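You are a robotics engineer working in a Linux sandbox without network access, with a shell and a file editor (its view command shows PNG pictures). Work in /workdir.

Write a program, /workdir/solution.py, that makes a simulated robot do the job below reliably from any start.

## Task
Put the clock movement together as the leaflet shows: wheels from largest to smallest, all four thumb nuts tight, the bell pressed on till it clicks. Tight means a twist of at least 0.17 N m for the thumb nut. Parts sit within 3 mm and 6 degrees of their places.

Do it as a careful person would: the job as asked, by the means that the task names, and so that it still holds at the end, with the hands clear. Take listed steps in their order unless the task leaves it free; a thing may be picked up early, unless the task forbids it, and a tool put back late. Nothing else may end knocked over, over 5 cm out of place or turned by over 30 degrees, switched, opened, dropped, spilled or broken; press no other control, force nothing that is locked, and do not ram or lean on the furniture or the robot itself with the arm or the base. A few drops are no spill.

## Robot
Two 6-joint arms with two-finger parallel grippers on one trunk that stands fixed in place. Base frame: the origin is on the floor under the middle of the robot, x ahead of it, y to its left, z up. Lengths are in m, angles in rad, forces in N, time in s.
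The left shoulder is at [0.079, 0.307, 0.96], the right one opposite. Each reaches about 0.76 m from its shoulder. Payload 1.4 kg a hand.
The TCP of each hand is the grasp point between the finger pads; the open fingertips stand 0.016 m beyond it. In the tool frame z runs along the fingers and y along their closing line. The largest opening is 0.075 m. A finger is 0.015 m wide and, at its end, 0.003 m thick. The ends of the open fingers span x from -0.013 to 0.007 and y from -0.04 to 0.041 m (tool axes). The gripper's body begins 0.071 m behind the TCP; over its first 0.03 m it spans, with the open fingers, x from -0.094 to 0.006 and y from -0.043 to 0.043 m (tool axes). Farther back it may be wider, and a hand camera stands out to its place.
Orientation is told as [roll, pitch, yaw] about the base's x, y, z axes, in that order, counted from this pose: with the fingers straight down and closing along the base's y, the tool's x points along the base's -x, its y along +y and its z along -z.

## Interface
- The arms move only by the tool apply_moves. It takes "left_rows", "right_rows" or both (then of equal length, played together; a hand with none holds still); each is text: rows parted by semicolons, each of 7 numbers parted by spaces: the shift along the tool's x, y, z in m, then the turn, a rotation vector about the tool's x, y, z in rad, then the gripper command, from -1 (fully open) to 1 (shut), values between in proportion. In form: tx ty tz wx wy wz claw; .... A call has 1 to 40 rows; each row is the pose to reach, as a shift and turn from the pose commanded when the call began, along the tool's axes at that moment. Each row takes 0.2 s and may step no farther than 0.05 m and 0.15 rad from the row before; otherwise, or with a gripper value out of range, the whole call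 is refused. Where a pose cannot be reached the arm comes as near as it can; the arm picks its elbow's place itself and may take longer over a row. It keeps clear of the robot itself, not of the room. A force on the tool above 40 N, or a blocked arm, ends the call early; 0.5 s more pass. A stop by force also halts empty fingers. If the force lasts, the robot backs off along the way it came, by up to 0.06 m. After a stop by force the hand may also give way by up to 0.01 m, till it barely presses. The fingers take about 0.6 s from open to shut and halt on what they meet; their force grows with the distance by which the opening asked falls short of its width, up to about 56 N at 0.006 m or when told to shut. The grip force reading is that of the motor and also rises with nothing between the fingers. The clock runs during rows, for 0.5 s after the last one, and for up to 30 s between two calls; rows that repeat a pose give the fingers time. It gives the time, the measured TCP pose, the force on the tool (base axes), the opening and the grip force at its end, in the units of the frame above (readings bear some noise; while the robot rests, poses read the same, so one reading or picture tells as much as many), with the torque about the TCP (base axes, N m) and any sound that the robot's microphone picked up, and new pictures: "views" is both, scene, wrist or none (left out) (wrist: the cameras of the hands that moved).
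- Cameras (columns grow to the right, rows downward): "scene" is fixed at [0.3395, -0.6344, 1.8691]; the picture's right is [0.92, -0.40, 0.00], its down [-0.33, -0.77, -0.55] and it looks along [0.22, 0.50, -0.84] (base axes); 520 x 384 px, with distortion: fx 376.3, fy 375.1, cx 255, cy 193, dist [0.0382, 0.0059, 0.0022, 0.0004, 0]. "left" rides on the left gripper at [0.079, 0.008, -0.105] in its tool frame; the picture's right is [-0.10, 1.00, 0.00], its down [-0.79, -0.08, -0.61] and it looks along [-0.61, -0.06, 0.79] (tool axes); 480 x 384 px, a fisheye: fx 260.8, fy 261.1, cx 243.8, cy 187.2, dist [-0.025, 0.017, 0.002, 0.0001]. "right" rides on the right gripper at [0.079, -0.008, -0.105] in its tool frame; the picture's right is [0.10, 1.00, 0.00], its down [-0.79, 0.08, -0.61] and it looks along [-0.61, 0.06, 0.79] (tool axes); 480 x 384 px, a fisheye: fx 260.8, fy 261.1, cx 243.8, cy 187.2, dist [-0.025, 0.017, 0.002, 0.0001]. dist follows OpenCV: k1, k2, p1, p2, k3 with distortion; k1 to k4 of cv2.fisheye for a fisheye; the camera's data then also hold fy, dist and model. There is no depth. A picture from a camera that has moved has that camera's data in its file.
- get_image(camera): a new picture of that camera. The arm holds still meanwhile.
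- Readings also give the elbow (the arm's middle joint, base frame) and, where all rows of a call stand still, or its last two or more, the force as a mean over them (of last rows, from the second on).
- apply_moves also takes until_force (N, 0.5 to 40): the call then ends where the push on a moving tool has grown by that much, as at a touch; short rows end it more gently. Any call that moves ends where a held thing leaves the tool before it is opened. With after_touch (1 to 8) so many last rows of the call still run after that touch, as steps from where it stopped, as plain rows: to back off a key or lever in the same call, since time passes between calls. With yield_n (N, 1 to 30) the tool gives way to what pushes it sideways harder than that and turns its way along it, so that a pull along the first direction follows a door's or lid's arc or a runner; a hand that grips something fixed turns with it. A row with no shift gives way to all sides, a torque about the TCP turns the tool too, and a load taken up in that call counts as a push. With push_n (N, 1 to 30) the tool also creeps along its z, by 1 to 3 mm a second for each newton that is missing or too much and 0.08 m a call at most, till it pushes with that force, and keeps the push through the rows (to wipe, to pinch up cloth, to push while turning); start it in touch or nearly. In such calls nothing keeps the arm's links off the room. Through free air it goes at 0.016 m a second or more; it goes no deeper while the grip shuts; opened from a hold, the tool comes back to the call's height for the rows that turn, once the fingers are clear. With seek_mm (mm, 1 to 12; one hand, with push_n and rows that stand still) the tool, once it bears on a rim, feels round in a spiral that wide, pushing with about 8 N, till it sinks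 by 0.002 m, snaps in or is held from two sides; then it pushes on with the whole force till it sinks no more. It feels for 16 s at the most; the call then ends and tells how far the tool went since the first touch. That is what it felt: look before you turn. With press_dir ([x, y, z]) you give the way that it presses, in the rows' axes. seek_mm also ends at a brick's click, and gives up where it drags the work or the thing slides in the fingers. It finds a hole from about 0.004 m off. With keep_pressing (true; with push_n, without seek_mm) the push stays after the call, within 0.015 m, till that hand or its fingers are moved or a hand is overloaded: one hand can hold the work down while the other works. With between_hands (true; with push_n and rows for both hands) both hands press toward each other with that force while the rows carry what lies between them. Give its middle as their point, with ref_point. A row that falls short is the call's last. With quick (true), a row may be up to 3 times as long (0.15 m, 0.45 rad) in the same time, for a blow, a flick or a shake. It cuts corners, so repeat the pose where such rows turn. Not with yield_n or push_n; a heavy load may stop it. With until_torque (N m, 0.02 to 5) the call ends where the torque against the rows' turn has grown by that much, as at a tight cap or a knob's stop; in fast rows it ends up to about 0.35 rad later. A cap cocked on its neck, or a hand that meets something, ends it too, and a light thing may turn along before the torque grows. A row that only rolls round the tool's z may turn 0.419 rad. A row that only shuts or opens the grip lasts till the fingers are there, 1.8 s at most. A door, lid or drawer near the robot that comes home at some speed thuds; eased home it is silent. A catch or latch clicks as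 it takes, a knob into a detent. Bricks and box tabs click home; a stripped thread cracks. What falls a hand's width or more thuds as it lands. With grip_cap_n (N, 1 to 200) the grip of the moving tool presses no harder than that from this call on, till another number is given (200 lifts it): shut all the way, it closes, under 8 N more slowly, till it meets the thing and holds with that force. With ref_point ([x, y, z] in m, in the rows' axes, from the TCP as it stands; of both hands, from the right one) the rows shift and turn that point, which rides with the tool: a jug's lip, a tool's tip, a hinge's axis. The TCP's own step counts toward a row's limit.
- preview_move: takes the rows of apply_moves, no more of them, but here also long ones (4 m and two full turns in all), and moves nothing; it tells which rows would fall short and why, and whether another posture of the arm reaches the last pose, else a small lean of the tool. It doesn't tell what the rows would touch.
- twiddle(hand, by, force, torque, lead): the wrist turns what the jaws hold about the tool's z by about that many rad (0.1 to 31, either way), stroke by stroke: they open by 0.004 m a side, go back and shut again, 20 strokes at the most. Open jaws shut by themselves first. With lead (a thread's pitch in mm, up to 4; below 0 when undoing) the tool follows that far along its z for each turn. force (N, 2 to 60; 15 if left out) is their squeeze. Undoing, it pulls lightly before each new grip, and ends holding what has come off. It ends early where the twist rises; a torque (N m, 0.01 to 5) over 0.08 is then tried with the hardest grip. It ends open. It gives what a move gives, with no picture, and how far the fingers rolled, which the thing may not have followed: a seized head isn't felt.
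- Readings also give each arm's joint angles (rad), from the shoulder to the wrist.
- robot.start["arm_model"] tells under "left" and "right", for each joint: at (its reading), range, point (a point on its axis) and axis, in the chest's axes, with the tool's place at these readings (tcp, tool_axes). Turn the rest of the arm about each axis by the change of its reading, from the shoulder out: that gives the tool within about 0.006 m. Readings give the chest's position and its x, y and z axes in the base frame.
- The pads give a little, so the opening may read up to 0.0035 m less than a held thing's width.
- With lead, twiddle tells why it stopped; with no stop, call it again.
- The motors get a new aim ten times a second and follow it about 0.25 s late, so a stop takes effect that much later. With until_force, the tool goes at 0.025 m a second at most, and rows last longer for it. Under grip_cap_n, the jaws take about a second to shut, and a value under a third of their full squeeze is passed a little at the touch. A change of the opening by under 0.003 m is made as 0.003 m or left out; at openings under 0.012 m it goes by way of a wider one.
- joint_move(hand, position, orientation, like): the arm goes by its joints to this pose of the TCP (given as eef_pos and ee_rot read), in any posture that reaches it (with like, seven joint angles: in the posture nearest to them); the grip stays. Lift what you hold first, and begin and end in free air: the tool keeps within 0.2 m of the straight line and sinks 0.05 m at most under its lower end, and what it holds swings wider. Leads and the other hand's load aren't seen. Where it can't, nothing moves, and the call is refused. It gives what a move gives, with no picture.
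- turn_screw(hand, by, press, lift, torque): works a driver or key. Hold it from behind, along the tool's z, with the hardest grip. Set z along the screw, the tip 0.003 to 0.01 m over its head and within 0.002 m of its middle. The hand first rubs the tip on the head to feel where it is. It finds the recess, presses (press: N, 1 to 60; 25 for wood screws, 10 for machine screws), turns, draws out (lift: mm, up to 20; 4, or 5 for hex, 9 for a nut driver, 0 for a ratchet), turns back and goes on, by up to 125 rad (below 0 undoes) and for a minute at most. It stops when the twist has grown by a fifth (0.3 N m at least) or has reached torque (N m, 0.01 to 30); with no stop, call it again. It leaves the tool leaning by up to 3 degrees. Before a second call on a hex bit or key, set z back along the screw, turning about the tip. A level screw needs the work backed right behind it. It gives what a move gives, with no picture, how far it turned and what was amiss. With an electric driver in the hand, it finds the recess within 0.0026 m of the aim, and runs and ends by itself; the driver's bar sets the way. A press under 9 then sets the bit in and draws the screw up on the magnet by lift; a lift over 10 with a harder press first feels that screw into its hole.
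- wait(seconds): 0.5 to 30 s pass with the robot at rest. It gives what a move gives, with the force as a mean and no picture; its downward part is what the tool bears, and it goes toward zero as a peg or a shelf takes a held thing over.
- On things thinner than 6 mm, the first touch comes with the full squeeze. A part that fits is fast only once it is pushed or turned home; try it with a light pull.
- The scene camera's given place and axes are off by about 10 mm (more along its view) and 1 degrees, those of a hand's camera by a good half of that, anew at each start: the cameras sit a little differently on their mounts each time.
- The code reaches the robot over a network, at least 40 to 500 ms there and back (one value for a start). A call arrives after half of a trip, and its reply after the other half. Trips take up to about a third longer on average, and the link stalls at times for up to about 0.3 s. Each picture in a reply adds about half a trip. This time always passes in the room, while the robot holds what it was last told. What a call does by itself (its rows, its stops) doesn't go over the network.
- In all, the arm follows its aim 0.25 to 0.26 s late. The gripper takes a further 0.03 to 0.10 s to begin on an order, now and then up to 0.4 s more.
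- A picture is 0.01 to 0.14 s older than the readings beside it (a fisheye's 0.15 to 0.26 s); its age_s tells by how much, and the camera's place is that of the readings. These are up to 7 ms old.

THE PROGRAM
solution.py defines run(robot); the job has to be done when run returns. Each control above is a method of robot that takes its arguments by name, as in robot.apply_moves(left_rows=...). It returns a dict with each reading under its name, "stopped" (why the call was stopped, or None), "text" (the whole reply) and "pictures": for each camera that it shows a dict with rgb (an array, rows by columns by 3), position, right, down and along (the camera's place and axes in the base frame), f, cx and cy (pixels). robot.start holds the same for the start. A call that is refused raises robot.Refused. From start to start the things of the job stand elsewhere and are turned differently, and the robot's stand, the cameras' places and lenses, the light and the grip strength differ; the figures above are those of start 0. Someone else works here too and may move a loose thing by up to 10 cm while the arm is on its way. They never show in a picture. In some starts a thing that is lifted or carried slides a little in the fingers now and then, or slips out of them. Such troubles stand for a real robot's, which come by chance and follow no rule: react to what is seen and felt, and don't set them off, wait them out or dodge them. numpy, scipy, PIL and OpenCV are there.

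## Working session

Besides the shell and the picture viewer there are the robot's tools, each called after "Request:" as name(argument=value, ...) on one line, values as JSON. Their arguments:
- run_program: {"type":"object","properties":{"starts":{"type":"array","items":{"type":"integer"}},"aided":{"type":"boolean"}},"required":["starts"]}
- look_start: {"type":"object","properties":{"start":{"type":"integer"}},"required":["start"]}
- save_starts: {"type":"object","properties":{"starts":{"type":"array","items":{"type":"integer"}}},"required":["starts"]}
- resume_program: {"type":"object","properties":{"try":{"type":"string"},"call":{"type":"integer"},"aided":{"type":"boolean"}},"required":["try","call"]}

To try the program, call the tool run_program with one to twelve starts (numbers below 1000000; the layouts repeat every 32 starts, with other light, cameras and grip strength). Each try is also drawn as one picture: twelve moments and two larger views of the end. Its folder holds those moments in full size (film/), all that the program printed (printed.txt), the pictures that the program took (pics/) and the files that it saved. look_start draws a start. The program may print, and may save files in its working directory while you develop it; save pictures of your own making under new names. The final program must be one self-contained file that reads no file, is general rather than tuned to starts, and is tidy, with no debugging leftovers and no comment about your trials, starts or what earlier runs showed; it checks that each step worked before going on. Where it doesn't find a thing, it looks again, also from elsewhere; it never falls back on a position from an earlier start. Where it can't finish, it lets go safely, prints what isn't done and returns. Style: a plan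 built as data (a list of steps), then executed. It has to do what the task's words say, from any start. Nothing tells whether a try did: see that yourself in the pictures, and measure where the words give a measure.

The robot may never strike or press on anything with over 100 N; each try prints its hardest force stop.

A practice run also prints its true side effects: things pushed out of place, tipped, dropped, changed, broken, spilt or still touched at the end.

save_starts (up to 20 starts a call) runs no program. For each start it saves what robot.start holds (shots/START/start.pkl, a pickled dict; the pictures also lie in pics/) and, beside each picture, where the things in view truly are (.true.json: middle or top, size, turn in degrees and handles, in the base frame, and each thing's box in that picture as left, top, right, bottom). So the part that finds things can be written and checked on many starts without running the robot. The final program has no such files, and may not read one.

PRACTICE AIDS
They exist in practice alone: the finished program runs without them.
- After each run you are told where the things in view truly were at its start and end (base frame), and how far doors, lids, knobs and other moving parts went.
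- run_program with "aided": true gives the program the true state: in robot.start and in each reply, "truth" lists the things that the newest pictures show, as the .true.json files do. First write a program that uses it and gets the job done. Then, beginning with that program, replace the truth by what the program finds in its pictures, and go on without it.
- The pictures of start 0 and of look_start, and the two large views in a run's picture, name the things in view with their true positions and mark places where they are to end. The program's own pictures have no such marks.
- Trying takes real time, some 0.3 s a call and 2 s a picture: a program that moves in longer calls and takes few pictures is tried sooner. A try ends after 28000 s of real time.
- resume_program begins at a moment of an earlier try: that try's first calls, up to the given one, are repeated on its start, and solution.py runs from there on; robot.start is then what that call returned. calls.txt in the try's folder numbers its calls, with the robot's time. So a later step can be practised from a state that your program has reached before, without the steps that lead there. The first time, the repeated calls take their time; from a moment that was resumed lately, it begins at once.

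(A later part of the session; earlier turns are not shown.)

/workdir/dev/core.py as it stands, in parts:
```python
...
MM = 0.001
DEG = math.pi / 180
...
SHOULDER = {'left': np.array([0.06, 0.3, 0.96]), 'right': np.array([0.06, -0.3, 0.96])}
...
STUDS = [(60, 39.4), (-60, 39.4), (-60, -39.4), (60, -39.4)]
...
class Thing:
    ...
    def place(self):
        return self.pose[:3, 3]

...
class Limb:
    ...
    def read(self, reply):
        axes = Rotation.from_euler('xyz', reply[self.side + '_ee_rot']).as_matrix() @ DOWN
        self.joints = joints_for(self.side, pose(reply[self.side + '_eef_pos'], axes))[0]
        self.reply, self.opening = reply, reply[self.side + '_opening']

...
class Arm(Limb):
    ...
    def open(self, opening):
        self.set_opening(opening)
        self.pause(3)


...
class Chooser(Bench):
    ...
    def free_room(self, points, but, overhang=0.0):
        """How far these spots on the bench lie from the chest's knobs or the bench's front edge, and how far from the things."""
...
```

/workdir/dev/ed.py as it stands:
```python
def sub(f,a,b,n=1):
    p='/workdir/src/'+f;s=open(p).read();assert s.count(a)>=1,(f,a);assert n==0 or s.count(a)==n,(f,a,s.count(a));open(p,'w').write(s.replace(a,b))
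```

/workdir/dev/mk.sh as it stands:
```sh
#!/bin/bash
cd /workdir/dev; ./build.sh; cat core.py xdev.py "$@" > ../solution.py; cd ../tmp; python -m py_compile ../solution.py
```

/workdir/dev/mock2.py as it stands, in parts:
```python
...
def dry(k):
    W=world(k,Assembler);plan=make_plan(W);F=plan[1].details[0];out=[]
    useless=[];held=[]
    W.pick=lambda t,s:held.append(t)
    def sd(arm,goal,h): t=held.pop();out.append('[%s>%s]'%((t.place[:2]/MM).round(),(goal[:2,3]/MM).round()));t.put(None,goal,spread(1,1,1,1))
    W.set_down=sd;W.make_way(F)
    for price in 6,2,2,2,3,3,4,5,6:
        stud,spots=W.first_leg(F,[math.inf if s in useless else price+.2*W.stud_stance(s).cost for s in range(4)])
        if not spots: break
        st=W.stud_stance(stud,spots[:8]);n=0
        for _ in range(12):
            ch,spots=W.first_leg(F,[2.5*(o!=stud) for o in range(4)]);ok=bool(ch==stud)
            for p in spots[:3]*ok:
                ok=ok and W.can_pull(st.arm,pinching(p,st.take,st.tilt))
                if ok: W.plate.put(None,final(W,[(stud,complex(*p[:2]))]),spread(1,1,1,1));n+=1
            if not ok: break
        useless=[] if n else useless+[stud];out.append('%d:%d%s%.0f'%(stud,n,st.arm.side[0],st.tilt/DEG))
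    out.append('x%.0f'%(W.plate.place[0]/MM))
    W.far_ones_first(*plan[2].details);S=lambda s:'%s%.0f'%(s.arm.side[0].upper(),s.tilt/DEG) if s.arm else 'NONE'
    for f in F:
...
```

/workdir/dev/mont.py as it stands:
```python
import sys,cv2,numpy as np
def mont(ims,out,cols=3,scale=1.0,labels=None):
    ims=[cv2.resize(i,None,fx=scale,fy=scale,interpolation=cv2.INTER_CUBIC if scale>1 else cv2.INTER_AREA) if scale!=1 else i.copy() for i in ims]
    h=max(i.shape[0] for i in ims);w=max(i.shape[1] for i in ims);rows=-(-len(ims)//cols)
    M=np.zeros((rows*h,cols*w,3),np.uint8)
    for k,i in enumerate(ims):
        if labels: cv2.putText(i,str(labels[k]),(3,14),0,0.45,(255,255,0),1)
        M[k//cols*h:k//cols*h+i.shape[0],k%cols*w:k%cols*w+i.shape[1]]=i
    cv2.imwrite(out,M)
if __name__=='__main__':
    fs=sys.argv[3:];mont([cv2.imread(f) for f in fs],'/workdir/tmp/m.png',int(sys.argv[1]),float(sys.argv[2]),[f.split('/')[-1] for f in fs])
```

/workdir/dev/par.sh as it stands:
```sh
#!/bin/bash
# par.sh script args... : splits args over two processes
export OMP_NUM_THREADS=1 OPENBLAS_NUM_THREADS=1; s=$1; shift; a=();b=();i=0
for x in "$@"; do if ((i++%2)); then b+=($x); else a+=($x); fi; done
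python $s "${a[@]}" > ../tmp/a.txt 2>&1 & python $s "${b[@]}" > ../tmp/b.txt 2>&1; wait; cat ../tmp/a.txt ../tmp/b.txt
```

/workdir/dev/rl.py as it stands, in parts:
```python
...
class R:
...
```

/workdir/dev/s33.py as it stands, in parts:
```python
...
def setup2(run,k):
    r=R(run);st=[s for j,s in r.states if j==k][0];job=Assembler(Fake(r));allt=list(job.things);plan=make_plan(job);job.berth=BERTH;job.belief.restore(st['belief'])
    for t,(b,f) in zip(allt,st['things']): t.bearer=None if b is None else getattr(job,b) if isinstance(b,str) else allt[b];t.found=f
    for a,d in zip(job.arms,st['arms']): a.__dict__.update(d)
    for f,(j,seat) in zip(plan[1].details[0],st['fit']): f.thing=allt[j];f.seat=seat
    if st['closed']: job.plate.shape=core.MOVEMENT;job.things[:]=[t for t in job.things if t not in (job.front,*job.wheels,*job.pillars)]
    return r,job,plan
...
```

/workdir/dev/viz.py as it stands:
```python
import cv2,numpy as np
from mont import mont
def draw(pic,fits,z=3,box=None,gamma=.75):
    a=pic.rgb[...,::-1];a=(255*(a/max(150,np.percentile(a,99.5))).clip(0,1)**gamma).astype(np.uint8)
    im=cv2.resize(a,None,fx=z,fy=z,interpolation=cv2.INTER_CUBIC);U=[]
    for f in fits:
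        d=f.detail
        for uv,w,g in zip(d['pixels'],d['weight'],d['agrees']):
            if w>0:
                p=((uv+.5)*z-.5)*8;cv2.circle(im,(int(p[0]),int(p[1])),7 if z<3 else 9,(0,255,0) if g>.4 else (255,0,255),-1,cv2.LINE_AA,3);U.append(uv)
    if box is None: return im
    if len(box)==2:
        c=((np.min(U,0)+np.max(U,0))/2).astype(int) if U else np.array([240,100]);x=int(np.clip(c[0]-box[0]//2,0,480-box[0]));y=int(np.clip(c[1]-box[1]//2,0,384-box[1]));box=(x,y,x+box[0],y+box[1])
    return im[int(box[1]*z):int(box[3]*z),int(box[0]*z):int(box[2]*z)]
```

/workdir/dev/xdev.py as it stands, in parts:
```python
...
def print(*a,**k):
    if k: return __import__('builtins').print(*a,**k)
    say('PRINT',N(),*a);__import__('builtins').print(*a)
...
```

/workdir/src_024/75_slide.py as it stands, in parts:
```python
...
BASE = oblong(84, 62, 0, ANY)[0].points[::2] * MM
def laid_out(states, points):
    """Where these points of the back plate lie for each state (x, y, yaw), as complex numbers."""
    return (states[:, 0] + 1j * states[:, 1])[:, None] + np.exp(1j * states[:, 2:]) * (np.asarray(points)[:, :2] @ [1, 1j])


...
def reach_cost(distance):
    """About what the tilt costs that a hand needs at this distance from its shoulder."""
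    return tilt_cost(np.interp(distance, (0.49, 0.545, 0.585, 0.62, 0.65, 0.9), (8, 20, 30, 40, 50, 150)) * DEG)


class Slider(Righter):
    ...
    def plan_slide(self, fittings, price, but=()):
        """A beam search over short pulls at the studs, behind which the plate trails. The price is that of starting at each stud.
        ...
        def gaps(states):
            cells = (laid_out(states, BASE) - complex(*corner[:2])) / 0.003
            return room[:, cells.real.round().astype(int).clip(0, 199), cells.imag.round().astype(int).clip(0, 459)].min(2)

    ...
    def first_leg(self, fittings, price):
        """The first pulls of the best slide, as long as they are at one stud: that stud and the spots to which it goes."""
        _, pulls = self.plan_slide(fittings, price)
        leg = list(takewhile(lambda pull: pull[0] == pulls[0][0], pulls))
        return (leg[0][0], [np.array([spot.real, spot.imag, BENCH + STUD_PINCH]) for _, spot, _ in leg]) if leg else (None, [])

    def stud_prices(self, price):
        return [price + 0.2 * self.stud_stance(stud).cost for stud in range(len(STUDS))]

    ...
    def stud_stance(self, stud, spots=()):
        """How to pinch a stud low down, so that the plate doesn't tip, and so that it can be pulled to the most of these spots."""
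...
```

Request:
run_program(starts=[185,187], aided=true)

```text
start 185: the program ran to its end; ended at 2893 s after 1054 calls; force stops 0; side effects: none; picture: runs/025_start185/film.png
truly, at the start (base frame, m): clock back plate middle [0.433, 0.112, 0.803], turned 7.0 degrees; spring barrel middle [0.395, 0.36, 0.788], turned -86.0 degrees; large wheel middle [0.39, 0.437, 0.788], turned -86.0 degrees; middle wheel middle [0.4, 0.287, 0.788], turned -86.0 degrees; small wheel middle [0.403, 0.224, 0.788], turned -86.0 degrees; blued pillar middle [0.324, 0.413, 0.789], turned -86.0 degrees; blued pillar middle [0.327, 0.357, 0.789], turned -86.0 degrees; blued pillar middle [0.331, 0.301, 0.789], turned -86.0 degrees; blued pillar middle [0.334, 0.245, 0.789], turned -86.0 degrees; clock front plate middle [0.372, -0.146, 0.786], turned -91.0 degrees; thumb nut middle [0.559, -0.081, 0.767], turned -35.0 degrees; thumb nut middle [0.459, 0.006, 0.767], turned 78.0 degrees; thumb nut middle [0.463, -0.102, 0.767], turned -59.0 degrees; thumb nut middle [0.512, -0.024, 0.767], turned 75.0 degrees; copper bell middle [0.494, -0.29, 0.774], turned -155.0 degrees; green baize board middle [0.367, 0.33, 0.772], turned -86.0 degrees
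truly, at the end (base frame, m): clock back plate middle [0.342, 0.04, 0.803], turned 102.0 degrees; spring barrel middle [0.352, 0.006, 0.811], turned -143.0 degrees; large wheel middle [0.333, 0.034, 0.811], turned -153.0 degrees; middle wheel middle [0.348, 0.061, 0.811], turned 176.0 degrees; small wheel middle [0.328, 0.077, 0.811], turned -110.0 degrees; blued pillar middle [0.395, -0.01, 0.812], turned -153.0 degrees; blued pillar middle [0.369, 0.107, 0.812], turned -102.0 degrees; clock front plate middle [0.342, 0.041, 0.849], turned -79.0 degrees; thumb nut middle [0.394, -0.01, 0.843], turned -21.0 degrees; thumb nut middle [0.316, -0.027, 0.843], turned 63.0 degrees; thumb nut middle [0.291, 0.091, 0.843], turned -44.0 degrees; thumb nut middle [0.369, 0.108, 0.843], turned 77.0 degrees; copper bell middle [0.342, 0.041, 0.859], turned -103.0 degrees; green baize board middle [0.362, 0.334, 0.772], turned -87.0 degrees; desk fan vanes middle [0.603, -0.6, 1.025], turned to 0.0 degrees (shut 0.0, open 180.0); plate rest middle [0.372, -0.146, 0.765], turned -91.0 degrees
truly, parts that move: sewing drawer number ten slides from 0 (shut) to 133 (open) mm: 0 at the start, 0 to 0 on the way, 0 at the end; sewing drawer number seven slides from 0 (shut) to 133 (open) mm: 0 at the start, 0 to 0 on the way, 0 at the end; sewing drawer number two slides from 0 (shut) to 133 (open) mm: 0 at the start, 0 to 0 on the way, 0 at the end; sewing drawer number three slides from 0 (shut) to 133 (open) mm: 0 at the start, 0 to 0 on the way, 0 at the end; sewing drawer number eight slides from 0 (shut) to 133 (open) mm: 0 at the start, 0 to 0 on the way, 0 at the end; sewing drawer number nine slides from 0 (shut) to 133 (open) mm: 0 at the start, 0 to 0 on the way, 0 at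 the end; sewing drawer number four slides from 0 (shut) to 133 (open) mm: 0 at the start, 0 to 0 on the way, 0 at the end; desk fan vanes turns from 0 (shut) to 180 (open) degrees: 0 at the start, 0 to 0 on the way, 0 at the end
The clock movement is put together.

start 187: the program ran to its end; ended at 2064 s after 752 calls; force stops 0; side effects: none; picture: runs/025_start187/film.png
truly, at the start (base frame, m): clock back plate middle [0.614, -0.059, 0.803], turned -93.0 degrees; spring barrel middle [0.499, 0.116, 0.788], turned -89.0 degrees; large wheel middle [0.497, 0.193, 0.788], turned -89.0 degrees; middle wheel middle [0.5, 0.044, 0.788], turned -89.0 degrees; small wheel middle [0.502, -0.019, 0.788], turned -89.0 degrees; blued pillar middle [0.429, 0.172, 0.789], turned -89.0 degrees; blued pillar middle [0.431, 0.116, 0.789], turned -89.0 degrees; blued pillar middle [0.432, 0.06, 0.789], turned -89.0 degrees; blued pillar middle [0.433, 0.004, 0.789], turned -89.0 degrees; clock front plate middle [0.425, -0.313, 0.786], turned 75.0 degrees; thumb nut middle [0.538, -0.361, 0.767], turned 176.0 degrees; thumb nut middle [0.487, -0.179, 0.767], turned -148.0 degrees; thumb nut middle [0.513, -0.528, 0.767], turned 131.0 degrees; thumb nut middle [0.594, -0.293, 0.767], turned 112.0 degrees; copper bell middle [0.578, -0.44, 0.774], turned -164.0 degrees; plate rest middle [0.417, -0.326, 0.765], turned -108.0 degrees
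truly, at the end (base frame, m): clock back plate middle [0.593, -0.075, 0.803], turned -93.0 degrees; spring barrel middle [0.592, -0.039, 0.811], turned -104.0 degrees; large wheel middle [0.604, -0.071, 0.811], turned -133.0 degrees; middle wheel middle [0.583, -0.092, 0.811], turned -95.0 degrees; small wheel middle [0.598, -0.114, 0.811], turned -88.0 degrees; blued pillar middle [0.551, -0.133, 0.812], turned -128.0 degrees; blued pillar middle [0.556, -0.013, 0.812], turned 33.0 degrees; blued pillar middle [0.631, -0.137, 0.812], turned -144.0 degrees; blued pillar middle [0.636, -0.017, 0.812], turned -100.0 degrees; clock front plate middle [0.593, -0.075, 0.849], turned 88.0 degrees; thumb nut middle [0.538, -0.361, 0.767], turned 176.0 degrees; thumb nut middle [0.407, -0.437, 0.767], turned 179.0 degrees; thumb nut middle [0.513, -0.528, 0.767], turned 131.0 degrees; copper bell middle [0.578, -0.44, 0.774], turned -164.0 degrees; plate rest middle [0.417, -0.326, 0.765], turned -108.0 degrees
truly, parts that move: sewing drawer number six slides from 0 (shut) to 133 (open) mm: 0 at the start, 0 to 0 on the way, 0 at the end; sewing drawer number eight slides from 0 (shut) to 133 (open) mm: 0 at the start, 0 to 0 on the way, 0 at the end; sewing drawer number three slides from 0 (shut) to 133 (open) mm: 0 at the start, 0 to 0 on the way, 0 at the end; sewing drawer number seven slides from 0 (shut) to 133 (open) mm: 0 at the start, 0 to 0 on the way, 0 at the end; sewing drawer number two slides from 0 (shut) to 133 (open) mm: 0 at the start, 0 to 0 on the way, -0 at the end; top desk drawer slides from 0 (shut) to 351 (open) mm: 0 at the start, 0 to 0 on the way, 0 at the end; sewing drawer number twelve slides from 0 (shut) to 133 (open) mm: 0 at the start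, 0 to 0 on the way, 0 at the end; sewing drawer number thirteen slides from 0 (shut) to 133 (open) mm: 0 at the start, 0 to 0 on the way, 0 at the end
Trouble with "put pillar 3 on its stud": the right arm was stopped (stopped in row 5 (right hand): the held thing left the tool; the commanded pose is now the measured one)
Trouble with "put pillar 3 on its stud": no hand can take the fallen pillar
Trouble with "put pillar 3 on its stud": the fingers did not get round the pillar
Trouble with "screw thumb nut 1 tight": the thumb nut does not sit on its seat
Trouble with "screw thumb nut 1 tight": the thumb nut is not where it was
Trouble with "screw thumb nut 1 tight": the thumb nut was not found
Trouble with "screw thumb nut 1 tight": the thumb nut is not where it was
Trouble with "screw thumb nut 1 tight": the thumb nut is not where it was
Trouble with "screw thumb nut 1 tight": the left arm does not follow its aim
Not done: screw thumb nut 1 tight; screw thumb nut 2 tight; screw thumb nut 3 tight; screw thumb nut 4 tight; press the bell on
```

```bash
cd /workdir; cat src/75_slide.py; grep -v "^    look" runs/025_start187/log.txt | sed -n 1,40p | cut -c1-220
```

```text
# ---------------------------------------------------------------- sliding the back plate within reach

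STRIDE = 0.014
STUD_PINCH, STUD_OPENING = 0.046, 0.022
GYRATION = 0.055
BASE = oblong(84, 62, 0, ANY)[0].points[::2] * MM


def laid_out(states, points):
    """Where these points of the back plate lie for each state (x, y, yaw), as complex numbers."""
    return (states[:, 0] + 1j * states[:, 1])[:, None] + np.exp(1j * states[:, 2:]) * (np.asarray(points)[:, :2] @ [1, 1j])


def trailed(states, spot, pull):
    """The states after a pull at a spot, about which the plate is free to swing."""
    lever = spot - (states[:, 0] + 1j * states[:, 1])
    turn = (lever.conj() * pull).imag / (GYRATION ** 2 + abs(lever) ** 2)
    middle = spot + pull - lever * np.exp(1j * turn)
    return np.c_[middle.real, middle.imag, states[:, 2] + turn]


def reach_cost(distance):
    """About what the tilt costs that a hand needs at this distance from its shoulder."""
    return tilt_cost(np.interp(distance, (0.49, 0.545, 0.585, 0.62, 0.65, 0.9), (8, 20, 30, 40, 50, 150)) * DEG)


class Slider(Righter):
    def plate_state(self):
        return np.array([[*self.plate.place[:2], yaw_of(self.plate.pose)]])

    def strain(self, states, fittings):
        """How hard the work would be with the back plate in each of these states."""
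        seats, total = laid_out(states, [fitting.seat[:3, 3] for fitting in fittings]), 0
        for fitting, seat in zip(fittings, seats.T):
            turned, ways = fitting.thing.shape is NUT, []
            cramped = reach_cost(0.72 - 2 * (self.chest.place[0] - seat.real))
            for arm in self.arms:
                there = np.maximum(cramped, reach_cost(abs(seat - complex(*SHOULDER[arm.side][:2])) + 0.02 * turned))
                ways.append(there * (1 + turned) + (reach_cost(arm.distance_to(fitting.thing.place)) - there).clip(0, 1.5 * RELAY_COST))
            total = total + np.minimum(*ways)
            if fitting.thing.shape in (NUT, BELL):
                gap = abs(laid_out(states, BASE) - complex(*fitting.thing.place[:2])).min(1)
                total = total + 400 * (0.036 - gap).clip(0)
        return total

    def plan_slide(self, fittings, price, but=()):
        """A beam search over short pulls at the studs, behind which the plate trails. The price is that of starting at each stud.
        Gives the cost and the pulls, each as the stud, the spot to which it goes and the plate's state there."""
        corner = np.array([self.chest.place[0] - 0.5, -0.7, 0])
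        grid = np.dstack([*np.meshgrid(np.arange(200), np.arange(460), indexing='ij'), np.zeros((200, 460))]) * 0.003 + corner
        room, studs = self.free_room(grid, [self.plate, *but], 0.01), np.array(STUDS) * MM

        def gaps(states):
            cells = (laid_out(states, BASE) - complex(*corner[:2])) / 0.003
            return room[:, cells.real.round().astype(int).clip(0, 199), cells.imag.round().astype(int).clip(0, 459)].min(2)

        states = self.plate_state()
        best, margin = (self.strain(states, fittings)[0], ()), np.minimum(0.002, gaps(states) - 0.002)
        costs, paths = np.zeros(1), [()]
        for _ in range(40):
            parent, stud, veer = (part.ravel() for part in np.meshgrid(range(len(states)), range(4), np.linspace(-1.2, 1.2, 7)))
            spot = laid_out(states, studs)[parent, stud]
            lever = spot - laid_out(states, [(0, 0)])[parent, 0]
            pull = STRIDE * lever / abs(lever) * np.exp(1j * veer)
            last = np.array([path[-1][0] if path else -1 for path in paths])[parent]
            states = trailed(states[parent], spot, pull)
            gap = gaps(states)
            costs = (costs[parent] + 0.12 + 150 * (0.009 - gap).clip(0).sum(0)
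                     + np.where(last < 0, np.array(price)[stud], 2.0 * (last != stud)))
            within = np.min([abs(spot + pull - complex(*place[:2])) for place in SHOULDER.values()], 0) < 0.615
            totals = np.where(within & (gap >= margin).all(0), costs + self.strain(states, fittings), math.inf)
            order = np.argsort(totals)[:np.isfinite(totals).sum()]
            cells = np.c_[states / [0.008, 0.008, 0.12], stud][order].round()
            keep = order[np.sort(np.unique(cells, axis=0, return_index=True)[1])][:600]
            if not len(keep):
                break
            paths = [paths[parent[k]] + ((stud[k], spot[k] + pull[k], states[k]),) for k in keep]
            states, costs = states[keep], costs[keep]
            best = min(best, (totals[keep[0]], paths[0]), key=lambda option: option[0])
        return best

    def first_leg(self, fittings, price):
        """The first pulls of the best slide, as long as they are at one stud: that stud and the spots to which it goes."""
        _, pulls = self.plan_slide(fittings, price)
        leg = list(takewhile(lambda pull: pull[0] == pulls[0][0], pulls))
        return (leg[0][0], [np.array([spot.real, spot.imag, BENCH + STUD_PINCH]) for _, spot, _ in leg]) if leg else (None, [])

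    def stud_prices(self, price):
        return [price + 0.2 * self.stud_stance(stud).cost for stud in range(len(STUDS))]

    def make_way(self, fittings):
        """Moves the nuts and the bell aside, where they bar the back plate's way."""
        small, prices = self.nuts + [self.bell], self.stud_prices(6)
        for thing in small:
            self.stand_up(thing)
        cost, pulls = self.plan_slide(fittings, prices, small)
        if not pulls or self.plan_slide(fittings, prices)[0] < cost + 8:
            return
        way = np.array([state for _, _, state in pulls])
        for thing in small:
            if abs(laid_out(way, BASE) - complex(*thing.place[:2])).min() < thing.shape.solids[0].radius * MM + 0.01:
                self.move_aside(thing, way[:, :2])

    def move_aside(self, thing, way):
        """Stands the thing on a handy spot off this way of the back plate's middle, if there is one."""
        def remoteness(option):
            place = option[0][:3, 3]
            return (max(0.42, min(arm.distance_to(place) for arm in self.arms)) + 0.3 * np.linalg.norm(place - thing.place)
                    - 2 * min(option[1], 0.04))

        free = [option for option in self.free_poses(thing) if np.linalg.norm(way - option[0][:2, 3], axis=1).min() > 0.14]
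        for goal, _ in sorted(free, key=remoteness)[:40:4]:
            stance = cheapest(self.stance(arm, thing, thing.pose, goal, 0, 0.25) for arm in self.arms)
            if stance.arm:
                self.pick(thing, stance)
                self.set_down(stance.arm, goal, stance.give)
                return

    def stud_spot(self, stud):
        return np.array([*np.array(STUDS[stud]) * MM, STUD_PINCH])

    def can_pull(self, arm, tool):
        return arm.room(tool) > 0.05 and self.clearance(arm, tool, STUD_OPENING, [self.plate]) > 0.002

    def stud_stance(self, stud, spots=()):
        """How to pinch a stud low down, so that the plate doesn't tip, and so that it can be pulled to the most of these spots."""
        spot, found = carried(self.plate.pose, self.stud_spot(stud)), []
        for arm in self.arms:
            for tilt in TILTS[3:]:
                for heading in arm.heading_to(spot) + TURNS[5:-5]:
                    tool = pinching(spot, heading, tilt)
                    if min(arm.room(tool), arm.room(shifted(tool, UP * 0.045))) > 0.07:
                        gap = self.clearance(arm, tool, STUD_OPENING) / MM
                        if gap > 3:
                            reached = sum(1 for _ in takewhile(lambda to: self.can_pull(arm, pinching(to, heading, tilt)), spots))
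                            cost = (tilt_cost(tilt) + max(0, 7 - gap) + 1.5 * abs(heading - arm.heading_to(spot))
                                    + 30 * (1 / (1 + reached) - 1 / (1 + len(spots))))
                            found.append(Stance(cost, arm, tilt, heading))
        return cheapest(found)

    def pull(self, stance, stud, spots):
        """Pulls the pinched stud from spot to spot, the aim leading by as much as the arm trails. Tells whether it got through."""
        arm = stance.arm
        for spot in spots:
            start = arm.pinch
            for part in 0.5, 1:
                tool = pinching(start + (spot - start) * [part, part, 1], stance.take, stance.tilt)
                if not self.can_pull(arm, tool):
                    return False
                arm.move(arm.through([tool], 0.004) + [arm.aim_at(tool)], part == 1)
                arm.sag = arm.sag + 0.6 * (arm.aim - arm.joints - arm.sag)
            was = complex(*carried(self.plate.pose, self.stud_spot(stud))[:2])
            x, y, yaw = trailed(self.plate_state(), was, complex(*(arm.pinch - start)[:2]))[0]
            self.plate.put(None, upright(x, y, BENCH, yaw), spread(2, 0.3, 0.1, 2))
            self.watch(arm, self.plate, 6)
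        return True

    def slide_plate(self, fittings):
        """Pulls the back plate by its studs to where the hands work best, if that is worth the while."""
        self.empty_hands()
        self.make_way(fittings)
        useless = []
        for price in 6, 2, 2, 2, 3, 3, 4, 5, 6:
            prices = [math.inf if stud in useless else cost for stud, cost in enumerate(self.stud_prices(price))]
            stud, spots = self.first_leg(fittings, prices)
            if not spots:
                return
            stance, start = self.stud_stance(stud, spots[:8]), carried(self.plate.pose, self.stud_spot(stud))
            arm = stance.arm
            self.study(arm)
            arm.set_opening(STUD_OPENING)
            self.straddle(arm, self.plate, self.stud_spot(stud), stance.take, stance.tilt, (0.05, 0.025))
            arm.shut()
            if not 0.002 < arm.opening < 0.009:
                raise Trouble('the fingers missed the stud')
            for _ in range(12):
                chosen, spots = self.first_leg(fittings, [2.5 * (other != stud) for other in range(4)])
                if chosen != stud or not self.pull(stance, stud, spots[:3]):
                    break
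            arm.sag = np.zeros(6)
            self.withdraw(arm, STUD_OPENING)
            self.watch(arm, self.plate, 4)
            self.left.studied = self.right.studied = False
            useless = useless + [stud] if np.linalg.norm(carried(self.plate.pose, self.stud_spot(stud)) - start) < STRIDE / 2 else []


STEP 0 0 t0 real0 find the parts
  stock 20 cc[ 691 -179] bb[474  88] prr[ 411 -322] bpl[617 -59] fpp[ 429 -311] tnn[ 491 -179] tnn[ 517 -527] tnn[ 542 -360] tnn[ 598 -292] bb[ 581 -440]
STEP 1 20 t54 real108 bring the back plate within reach
  slideplan 20 [9.  inf 7.2 6.6] 69 33033333222222222222 [617.3 -59.  -93.3] ([0.614, -0.059, 0.803], -93.0)
  slideplan 20 [9.  inf 7.2 6.6] 98 330033322222 [617.3 -59.  -93.3] ([0.614, -0.059, 0.803], -93.0)
  PICK 20 thumb nut right t8 take16 give-21 c1.9 [ 490.8 -178.8  760.2]
   centre 34 [-0.  -1.2 -1.2]
  picked 37 open 22.4 pinch [-2.3  0.   9.8] true [ 130. -130.   25.] tilt 3 yaw -144.0 est [ 131.1 -130.7   29.3]
  SETDOWN 37 [ 410.9 -436.9  760. ]
   SINK 45 -0.4 F [-2.2  0.2  3.7]
  slideplan 48 [9.  inf 7.2 6.6] 63 3300333322222222211111111111 [618.1 -59.5 -93.4] ([0.614, -0.059, 0.803], -93.0)
   centre 59 [ 0.4 -1.3 -0.5]
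  slideplan 60 [2.5 2.5 2.5 0. ] 56 330033333222222222211111111 [618.4 -59.3 -93.4] ([0.614, -0.059, 0.803], -93.0)
  pulled 64 True right t20 take20 give0 c3.0 [12.4 12.1 -0.9] F [5.9 5.7 0.7] 0
  slideplan 64 [2.5 2.5 2.5 0. ] 58 30303333222222222211111111 [610.3 -66.2 -89.4] ([0.606, -0.066, 0.803], -89.0)
  pulled 66 True right t20 take20 give0 c3.0 [ 5.6 -2.4 -0.5] F [2.7 2.2 0. ] 0
  slideplan 66 [2.5 2.5 2.5 0. ] 59 30303333322222222211111111 [603.5 -70.6 -89.6] ([0.599, -0.07, 0.803], -89.0)
  pulled 68 True right t20 take20 give0 c3.0 [ 4.6 -5.8 -0.4] F [ 9.   3.  -0.4] 0
  slideplan 68 [2.5 2.5 2.5 0. ] 56 0033333332222222211111111111 [598.3 -74.4 -92.1] ([0.593, -0.074, 0.803], -92.0)
  slideplan 71 [4.  5.4 2.8 2.5] 57 033333322222222211111111 [598.4 -74.4 -92.3] ([0.592, -0.074, 0.803], -92.0)
   centre 80 [1.1 0.2 0.6]
  slideplan 81 [0.  2.5 2.5 2.5] 52 00333333222222221111111111 [597.9 -74.8 -92.3] ([0.592, -0.074, 0.803], -92.0)
  pulled 86 False right t41 take-14 give0 c12.1 [-7.8 13.9 -0.1] F [2.8 5.1 0.1] 0
  slideplan 89 [inf 5.1 2.9 2.5] 64 20303333322222222211111111 [599.5 -77.1 -93.6] ([0.593, -0.075, 0.803], -93.0)
   centre 113 [-0.4 -0.1  0.7]
  slideplan 114 [2.5 2.5 0.  2.5] 57 03033333222222222111111111 [598.9 -75.6 -93.2] ([0.593, -0.075, 0.803], -93.0)
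  slideplan 117 [inf 5.2 inf 2.5] 166  [599.  -75.5 -93.2] ([0.593, -0.075, 0.803], -93.0)
STEP 2 117 t356 real482 share out the pillars and the nuts
STEP 3 117 t356 real482 put the spring barrel on its pin
  PICK 117 spring barrel right t32 take43 give26 c6.4 [503.9 115.9 769.9]
   centre 124 [ 1.   0.6 -0.9]
  picked 127 open 13.3 pinch [-1.   0.1  9.5] true [-179. -112.   28.] tilt 3 yaw -88.0 est [-179.4 -110.7   31.8]
   aim 145 [4.2 0.2 0. ]
   SINK 152 -2.3 F [ 0.3 -0.4  2.8]
   aim 166 [ 0.3 -0.4  0. ]
   SINK 174 -1.5 F [-1.3 -0.8  3.4]
   aim 184 [-0.2 -0.5  0. ]
   SINK 188 2.3 F [-0.1  0.   3.6]
   aim 194 [-0.4 -0.5  0. ]
   SINK 201 -9.7 F [-1.4 -0.9 -0.6]
```

View /workdir/runs/025_start187/film.png

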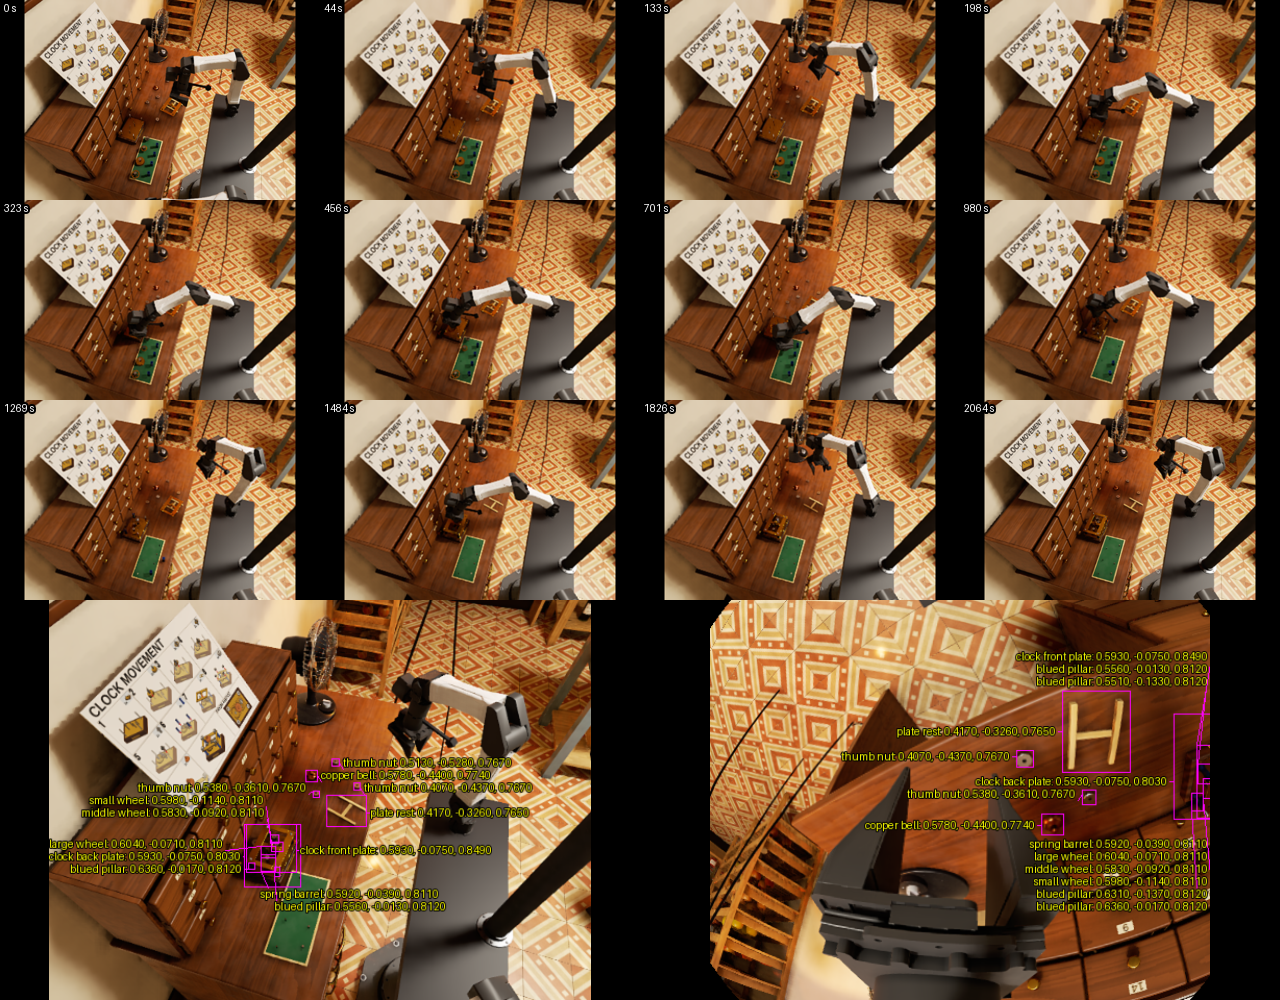

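```bash
cd /workdir; grep -A14 "slideplan 81" runs/025_start187/log.txt | cut -c1-200; tail -1 runs/025_start187/log.txt; tail -1 runs/025_start185/log.txt; grep -E "PRINT|!!|pulled" runs/025_start185/log.txt | cut -c1-150 | head -30; cd dev; python - <<'E'
from rl import *
r=R('025_start187')
for n in range(80,88):
    o=r.log[n][2];print(n,r.log[n][0],np.array(o['right_eef_pos'])*1000,np.array(o['right_joint angles'])/DEG,o['right_contact_force'],o['right_opening'])
E
```

```text
  slideplan 81 [0.  2.5 2.5 2.5] 52 00333333222222221111111111 [597.9 -74.8 -92.3] ([0.592, -0.074, 0.803], -92.0)
    look 83 r bpl:43- tnn:71 play [0.1 0.1 0.3] 
    look 84 r bpl:43- tnn:72 play [0.1 0.  0.2] 
  pulled 86 False right t41 take-14 give0 c12.1 [-7.8 13.9 -0.1] F [2.8 5.1 0.1] 0
    look 89 r bpl:53 tnn:72 play [ 0.8 -0.4  0.5] 
  slideplan 89 [inf 5.1 2.9 2.5] 64 20303333322222222211111111 [599.5 -77.1 -93.6] ([0.593, -0.075, 0.803], -93.0)
    look 90 r bpl:65 bb:79 sww:67 play [-0.6 -0.7 -0.7] 
    look 91 r bpl:55 fpp:68 bb:79 sww:70 mw:77 sb:80 play [-1.  -0.9 -0.8] 
    look 92 r bpl:67 bb:85 sww:64 mw:69 pp:69 pp:78 tnn:78 tnn:86 play [-0.6  0.4 -0. ] 
    look 93 r bpl:64 bb:82 mw:70 sb:75 sww:70 pp:63 pp:74 pp:76 play [-0.2 -1.4 -0.3] 
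    look 94 r bpl:61 bb:81 mw:76 sww:60 lww:61 sb:77 pp:61 pp:75 pp:62 play [ 0.3 -0.1 -0.1] 
    look 95 r bpl:57 bb:83 mw:75 sb:73 lww:50 sww:62 pp:54 pp:59 play [0.3 0.4 0.1] 
    look 96 r bpl:55 bb:79 mw:72 sb:59 sww:61 lww:31- pp:66 play [ 0.2  0.7 -0.4] 
    look 103 r bpl:51 bb:66 mw:74 sww:46- sb:58 lww:32- pp:49 play [ 0.4  0.5 -0.3] 
    look 110 r bpl:55 bb:77 mw:73 sww:52 sb:62 lww:35- pp:64 play [0.2 0.1 0.2] 
END 752 t2064 real2678
END 1054 t2893 real4603
  pulled 38 True left t17 take-29 give0 c2.5 [-3.9  7.2  0.2] F [1.1 7.4 1.9] 0
  pulled 60 True left t17 take-27 give0 c2.5 [-17.9   3.4  -1.1] F [-7.3  4.9  2.3] 0
  pulled 64 True left t17 take-27 give0 c2.5 [-15.2  -3.7  -1.1] F [-10.7   4.8   2.4] 0
  pulled 66 True left t17 take-27 give0 c2.5 [-14.1   5.3  -0.9] F [-12.9   5.4   3.4] 0
  pulled 70 True left t17 take-27 give0 c2.5 [-5.3 -5.2 -1.3] F [-11.7   5.8   2.5] 0
  pulled 72 True left t17 take-27 give0 c2.5 [  3.5 -11.4  -2. ] F [-9.1  2.1  0.1] 0
  pulled 74 True left t17 take-27 give0 c2.5 [11.2 -8.  -2. ] F [-6.5  1.2 -2.6] 0
  pulled 91 True left t17 take-34 give0 c2.5 [ 6.1 -4.6  0.7] F [ 7.2 -1.3  0.3] 0
  pulled 97 True left t17 take-34 give0 c2.5 [-11.8   7.8   0.6] F [0.4 8.5 1.4] 0
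  pulled 103 True left t17 take-34 give0 c2.5 [-18.8  12.5  -0.5] F [-6.1 15.6 12.3] 0
  pulled 109 True left t17 take-34 give0 c2.5 [ 4.3 -5.3 -3.5] F [-3.3 10.8  3.4] 0
  pulled 111 True left t17 take-34 give0 c2.5 [12.1 -8.3 -3.1] F [2.5 6.7 0.2] 0
  pulled 113 True left t17 take-34 give0 c2.5 [ 1.8 -8.8 -2.7] F [ 1.   6.5 -4.1] 0
  !! 514 apply_moves stopped in row 23 (left hand): the torque grew by the amount asked; the commanded pose is now the measured one None
  !! 690 apply_moves stopped in row 3 (left hand): the torque grew by the amount asked; the commanded pose is now the measured one None
  !! 824 apply_moves stopped in row 3 (left hand): the torque grew by the amount asked; the commanded pose is now the measured one None
  !! 974 apply_moves stopped in row 23 (left hand): the torque grew by the amount asked; the commanded pose is now the measured one None
  !! 1050 apply_moves None snap
PRINT 1054 The clock movement is put together.
80 apply_moves [ 622.9 -132.8  812.1] [ 21.2  57.6   0.   63.3  24.4 113.2  26.7] [0.9, 0.7, 0.3] 0.0224
81 apply_moves [ 622.8 -132.8  812.1] [ 21.2  57.6   0.   63.3  24.4 113.2  26.7] [3.8, 0.7, 0.6] 0.0056
82 apply_moves [ 623.4 -135.   811.7] [ 21.   57.    0.   64.7  22.9 113.2  26.2] [2.2, 2.8, 0.4] 0.0056
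83 apply_moves [ 623.1 -137.1  811.8] [ 20.7  56.2   0.   66.7  20.9 112.7  25.6] [6.1, 4.5, 0.5] 0.0056
84 apply_moves [ 623.1 -137.1  811.8] [ 20.7  56.2   0.   66.7  20.9 112.7  25.6] [6.5, 4.5, 0.1] 0.0056
85 apply_moves [ 623.1 -137.2  811.8] [ 20.7  56.1   0.   66.7  20.9 112.7  25.5] [6.5, 4.9, -0.4] 0.0056
86 apply_moves [ 623.4 -137.5  812.2] [ 20.5  56.9   0.   64.7  23.1 112.   25.3] [2.8, 5.1, 0.1] 0.0056
87 apply_moves [ 623.5 -136.3  812.2] [ 20.6  56.8   0.   64.8  23.  111.9  25.3] [4.3, 3.3, 0.3] 0.0056
```

```bash
cd /workdir; awk '/^STEP 12/{f=1} f' runs/025_start187/log.txt | grep -v "^    look" | cut -c1-190 | head -60; awk '/^STEP 9/{f=1} /^STEP 10/{f=0} f' runs/025_start187/log.txt | grep -v "^    look" | cut -c1-190 | head -40
```

```text
STEP 12 575 t1515 real2040 screw thumb nut 1 tight
  PICK 575 thumb nut right t44 take-19 give16 c39.4 [ 599.6 -293.1  759.5]
   centre 588 [ 0.9 -0.4 -0.6]
  picked 591 open 22.0 pinch [-1.7 -0.1 10. ] true [217.  -1.  18.] tilt 4 yaw 104.0 est [214.6 -10.4  19.3]
   aim 599 [ 0.1 -0.1  0. ]
   SINK 604 -6.7 F [-2.6 -2.1  0.2]
   aim 619 [-0.6 -0.2  0. ]
   SINK 626 -6.9 F [-4.2 -1.3  1.2]
  over 627 [ 0.7  1.4 -0.8] seat [-60.   39.4  82. ] true [-64.  49.  83.] tilt 3 yaw 135.0 est [-59.3  40.8  81.2]
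  lowered 629 [-1.4 -0.   0. ] F [0.7 0.6 1.1] open 21.7 true [-65.  49.  83.] tilt 4 yaw 137.0 est [-61.4  39.4  82. ]
PRINT 632 Trouble with "screw thumb nut 1 tight": the thumb nut does not sit on its seat
  PICK 636 thumb nut right t44 take26 give16 c49.6 [640.  -15.3 849.1]
PRINT 642 Trouble with "screw thumb nut 1 tight": the thumb nut is not where it was
  LOOKFOR 646 thumb nut
  fallen? 649 3 False est [640.7 -15.9 760. ] tilt 0 yaw 0
  fallen? 663 15 False est [640.7 -15.9 760. ] tilt 0 yaw 0
  fallen? 677 27 False est [640.7 -15.9 760. ] tilt 0 yaw 0
  fallen? 691 39 False est [640.7 -15.9 760. ] tilt 0 yaw 0
PRINT 691 Trouble with "screw thumb nut 1 tight": the thumb nut was not found
  LOOKFOR 695 thumb nut
  fallen? 698 3 False est [640.7 -15.9 760. ] tilt 0 yaw 0
  fallen? 712 15 False est [640.7 -15.9 760. ] tilt 0 yaw 0
  FOUND 712 est [334.8 149.8 760. ] tilt 0 yaw 0 true [ 665. -108.  767.] tilt 0
  PICK 712 thumb nut right t44 take59 give16 c47.7 [334.8 149.8 760. ]
PRINT 718 Trouble with "screw thumb nut 1 tight": the thumb nut is not where it was
  LOOKFOR 722 thumb nut
  fallen? 726 3 False est [334.9 149.7 760. ] tilt 0 yaw 0
  FOUND 726 est [348.1 297.3 760. ] tilt 0 yaw -0 true [ 665. -108.  767.] tilt 0
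  PICK 726 thumb nut right t44 take64 give16 c47.7 [348.1 297.3 760. ]
PRINT 736 Trouble with "screw thumb nut 1 tight": the thumb nut is not where it was
  LOOKFOR 740 thumb nut
  fallen? 745 3 False est [347.9 297.2 760. ] tilt 0 yaw -0
  FOUND 745 est [314.4 431.9 760. ] tilt 0 yaw -0 true [ 665. -108.  767.] tilt 0
  PICK 745 thumb nut left t47 take27 give-19 c50.0 [314.4 431.9 760. ]
PRINT 747 Trouble with "screw thumb nut 1 tight": the left arm does not follow its aim
STEP 17 747 t2056 real2672 take the hands clear
PRINT 752 Not done: screw thumb nut 1 tight; screw thumb nut 2 tight; screw thumb nut 3 tight; screw thumb nut 4 tight; press the bell on
END 752 t2064 real2678
STEP 9 391 t989 real1277 put pillar 3 on its stud
  PICK 391 pillar right t32 take48 give30 c6.4 [436.1 115.8 769.6]
   centre 398 [0.3 0.  0.1]
  picked 401 open 14.3 pinch [-1.9  0.  10.7] true [-165. -187.   26.] tilt 4 yaw -90.0 est [-163.9 -187.7   29.8]
  !! 402 apply_moves stopped in row 5 (right hand): the held thing left the tool; the commanded pose is now the measured one None
PRINT 402 Trouble with "put pillar 3 on its stud": the right arm was stopped (stopped in row 5 (right hand): the held thing left the tool; the commanded pose is now the measured one)
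  LOOKFOR 406 pillar
  fallen? 410 3 True est [409.6  89.6 762.4] tilt 90 yaw -131
  FOUND 410 est [409.6  89.6 762.4] tilt 90 yaw -131 true [399.  88. 775.] tilt 90
  ROLL 410 est [409.6  89.6 762.4] tilt 90 yaw -131 true [399.  88. 775.] tilt 90
PRINT 410 Trouble with "put pillar 3 on its stud": no hand can take the fallen pillar
  LOOKFOR 414 pillar
  fallen? 417 3 True est [412.5  94.5 761.5] tilt 76 yaw 52
  FOUND 417 est [412.5  94.5 761.5] tilt 76 yaw 52 true [399.  88. 775.] tilt 90
  ROLL 417 est [412.5  94.5 761.5] tilt 76 yaw 52 true [399.  88. 775.] tilt 90
  PICK 417 pillar left t-20 take52 give30 c59.7 [412.5  94.5 761.5]
PRINT 428 Trouble with "put pillar 3 on its stud": the fingers did not get round the pillar
  ROLL 432 est [411.5  93.2 763.2] tilt 76 yaw 50 true [399.  88. 775.] tilt 90
  PICK 432 pillar left t-40 take-130 give30 c59.6 [411.5  93.2 763.2]
   centre 439 [ 0.3 -0.7  0.4]
  picked 442 open 13.6 pinch [-1.9  0.1 12.6] true [-156. -205.   38.] tilt 91 yaw -37.0 est [-156.4 -206.3   39.1]
  SETDOWN 442 [381.5  71.9 760. ]
   SINK 450 -0.5 F [-1.8  0.2  3.2]
  rolled 453 est [382.2  71.1 759.8] tilt 9 yaw 30 true [376.  71. 781.] tilt 0
  LOOKFOR 453 pillar
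  fallen? 456 3 True est [380.   71.5 760.9] tilt 0 yaw 0
  FOUND 456 est [380.   71.5 760.9] tilt 0 yaw 0 true [376.  71. 781.] tilt 0
  PICK 456 pillar right t29 take49 give30 c5.3 [380.   71.5 760.9]
   centre 467 [ 1.  -0.4  1.1]
  picked 470 open 14.3 pinch [-1.1  0.1 12.5] true [-126. -229.   28.] tilt 3 yaw 52.0 est [-125.7 -230.2   32.4]
   aim 485 [-0.  -0.4  0. ]
   SINK 489 -8.5 F [-1.2 -0.6  0.1]
  over 490 [ 1.3 -0.9 47.8] seat [-60.  -39.4  31. ] true [-59. -41.  77.] tilt 2 yaw 33.0 est [-58.7 -40.3  78.8]
  lowered 494 [-0.4  0.6  1.2] F [-3.2 -1.   4.2] open 14.3 true [-60. -40.  31.] tilt 1 yaw 33.0 est [-60.4 -38.8  32.2]
  MOUNTED 497 [ 0.3  0.2 -0. ] true [-60. -40.  31.] tilt 0 yaw 33.0 est [-59.7 -39.2  31. ]
```

```bash
cd /workdir/dev; python - <<'E'
from ed import sub
f='75_slide.py'
sub(f,"""    def strain(self, states, fittings):""","""    def toil(self, arm, spots, further=0.0):
        \"\"\"About what it costs this arm to work at these spots (complex numbers), for their distance or for the chest's nearness.\"\"\"
        return reach_cost(np.maximum(abs(spots - complex(*SHOULDER[arm.side][:2])) + further, 0.72 - 2 * (self.chest.place[0] - spots.real)))

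    def strain(self, states, fittings):""")
sub(f,"""            cramped = reach_cost(0.72 - 2 * (self.chest.place[0] - seat.real))
""","")
sub(f,"np.maximum(cramped, reach_cost(abs(seat - complex(*SHOULDER[arm.side][:2])) + 0.02 * turned))","self.toil(arm, seat, 0.02 * turned)")
sub(f,"np.minimum(0.002, gaps(states) - 0.002)","np.minimum([[0.002], [-0.012]], gaps(states) - 0.002)")
sub(f,"""            gap = gaps(states)
            costs = (costs[parent] + 0.12 + 150 * (0.009 - gap).clip(0).sum(0)
                     + np.where(last < 0, np.array(price)[stud], 2.0 * (last != stud)))
            within = np.min([abs(spot + pull - complex(*place[:2])) for place in SHOULDER.values()], 0) < 0.615
            totals = np.where(within & (gap >= margin).all(0), costs + self.strain(states, fittings), math.inf)
""","""            gap, toil = gaps(states), np.minimum(*(self.toil(arm, spot + pull) for arm in self.arms))
            costs = (costs[parent] + 0.12 + 0.3 * (toil - 5).clip(0) + 150 * (0.009 - gap).clip(0).sum(0)
                     + np.where(last < 0, np.array(price)[stud], (1.5 + 0.35 * toil) * (last != stud)))
            totals = np.where((toil < 11) & (gap >= margin).all(0), costs + self.strain(states, fittings), math.inf)
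""")
sub(f,"""    def stud_prices(self, price):
        return [price + 0.2 * self.stud_stance(stud).cost for stud in range(len(STUDS))]
""","""    def stud_prices(self, useless=()):
        return np.array([math.inf if stud in useless else 0.3 * self.stud_stance(stud).cost for stud in range(len(STUDS))])
""")
sub(f,"self.stud_prices(6)","self.stud_prices() + 6")
sub(f,"""            prices = [math.inf if stud in useless else cost for stud, cost in enumerate(self.stud_prices(price))]
            stud, spots = self.first_leg(fittings, prices)
""","""            prices = self.stud_prices(useless)
            stud, spots = self.first_leg(fittings, prices + price)
""")
sub(f,"[2.5 * (other != stud) for other in range(4)]","np.where(np.arange(len(STUDS)) == stud, 0, prices + 2)")
s=open('mock2.py').read()
s=s.replace("stud,spots=W.first_leg(F,[math.inf if s in useless else price+.2*W.stud_stance(s).cost for s in range(4)])","prices=W.stud_prices(useless);stud,spots=W.first_leg(F,prices+price)").replace("[2.5*(o!=stud) for o in range(4)]","np.where(np.arange(4)==stud,0,prices+2)")
open('mock2.py','w').write(s)
E
./mk.sh; cat > s82.py <<'E'
from s33 import *
r,job,plan=setup2('025_start187',2);F=plan[1].details[0]
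for useless in ([],[0],[0,2]):
    p=job.stud_prices(useless)+2;c,pl=job.plan_slide(F,p)
    print(p,c,''.join(str(x[0]) for x in pl),pl[-1][2]/[MM,MM,DEG] if pl else '')
    if pl: print('  gaps',np.array([job.free_room(np.c_[(z:=laid_out(x[2][None],BASE)[0]).real,z.imag,0*z.real],[job.plate],.01).min(1)[1] for x in pl])/MM)
E
time python s82.py; time ./par.sh mock2.py 27 30 25 9 3 10 
```

```text
[5.  6.8 3.2 2.8] 55.03002655449461 3333333222222221111111111 [ 418.8 -117.3    0.9]
  gaps [ -7.2 -11.8  -8.3   4.4  14.6  22.5  27.2  25.7  18.8  11.3  10.9  13.8  16.   20.   15.4  19.   20.9  24.8  18.8  11.5  18.4  24.   19.8  13.2  11.6]
[inf 6.8 3.2 2.8] 55.03002655449461 3333333222222221111111111 [ 418.8 -117.3    0.9]
  gaps [ -7.2 -11.8  -8.3   4.4  14.6  22.5  27.2  25.7  18.8  11.3  10.9  13.8  16.   20.   15.4  19.   20.9  24.8  18.8  11.5  18.4  24.   19.8  13.2  11.6]
[inf 6.8 inf 2.8] 55.03002655449461 3333333222222221111111111 [ 418.8 -117.3    0.9]
  gaps [ -7.2 -11.8  -8.3   4.4  14.6  22.5  27.2  25.7  18.8  11.3  10.9  13.8  16.   20.   15.4  19.   20.9  24.8  18.8  11.5  18.4  24.   19.8  13.2  11.6]
27 3:11r20 2:5r17 1:9r17 x441 L26 L29 R23 R14 R8 R14 L17 L29 | R8 | R14(R8/140) R8(R8/140) R8(R8/140) NONE!(R8/140) R17 t96
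25 x433 L8 L8 L8 L8 L11 L8 L8 L8 | L17 | R17>L8(L8/140) R14>L8(L8/140) L8(L8/140) R8>L8(L8/140) R26 t32
3 3:9l17 x443 L11 L14 L8 L14 L23 L8 L11 L8 | R38 | R23!(R11/140) R26!(L8/140) R8(R8/140) R14(L8/140) R11 t48
30 1:17r26 0:3l17 x415 L11 L8 L8 L8 L8 L23 L8 L11 | R8 | R23!(L8/140) R23!(R8/140) R8(L8/140) R8(L8/140) R8 t63
9 1:16l17 0:2l17 x454 L11 L8 L8 L8 L8 L23 L8 L8 | R17 | R47>L8(L8/140) R41>R14(R23/140) R29!(L8/140) R20!(L8/140) R17 t65
10 3:6l17 0:1r17 2:7l17 x490 L11 L14 L14 L20 L17 L29 L8 L17 | R32 | R44>R35!(L23/140) R20!(R26/100) R23!(L8/140) R8(R8/140) R23 t71
real	0m12.229s
user	0m11.741s
sys	0m0.523s

real	3m20.569s
user	6m0.830s
sys	0m12.937s
```

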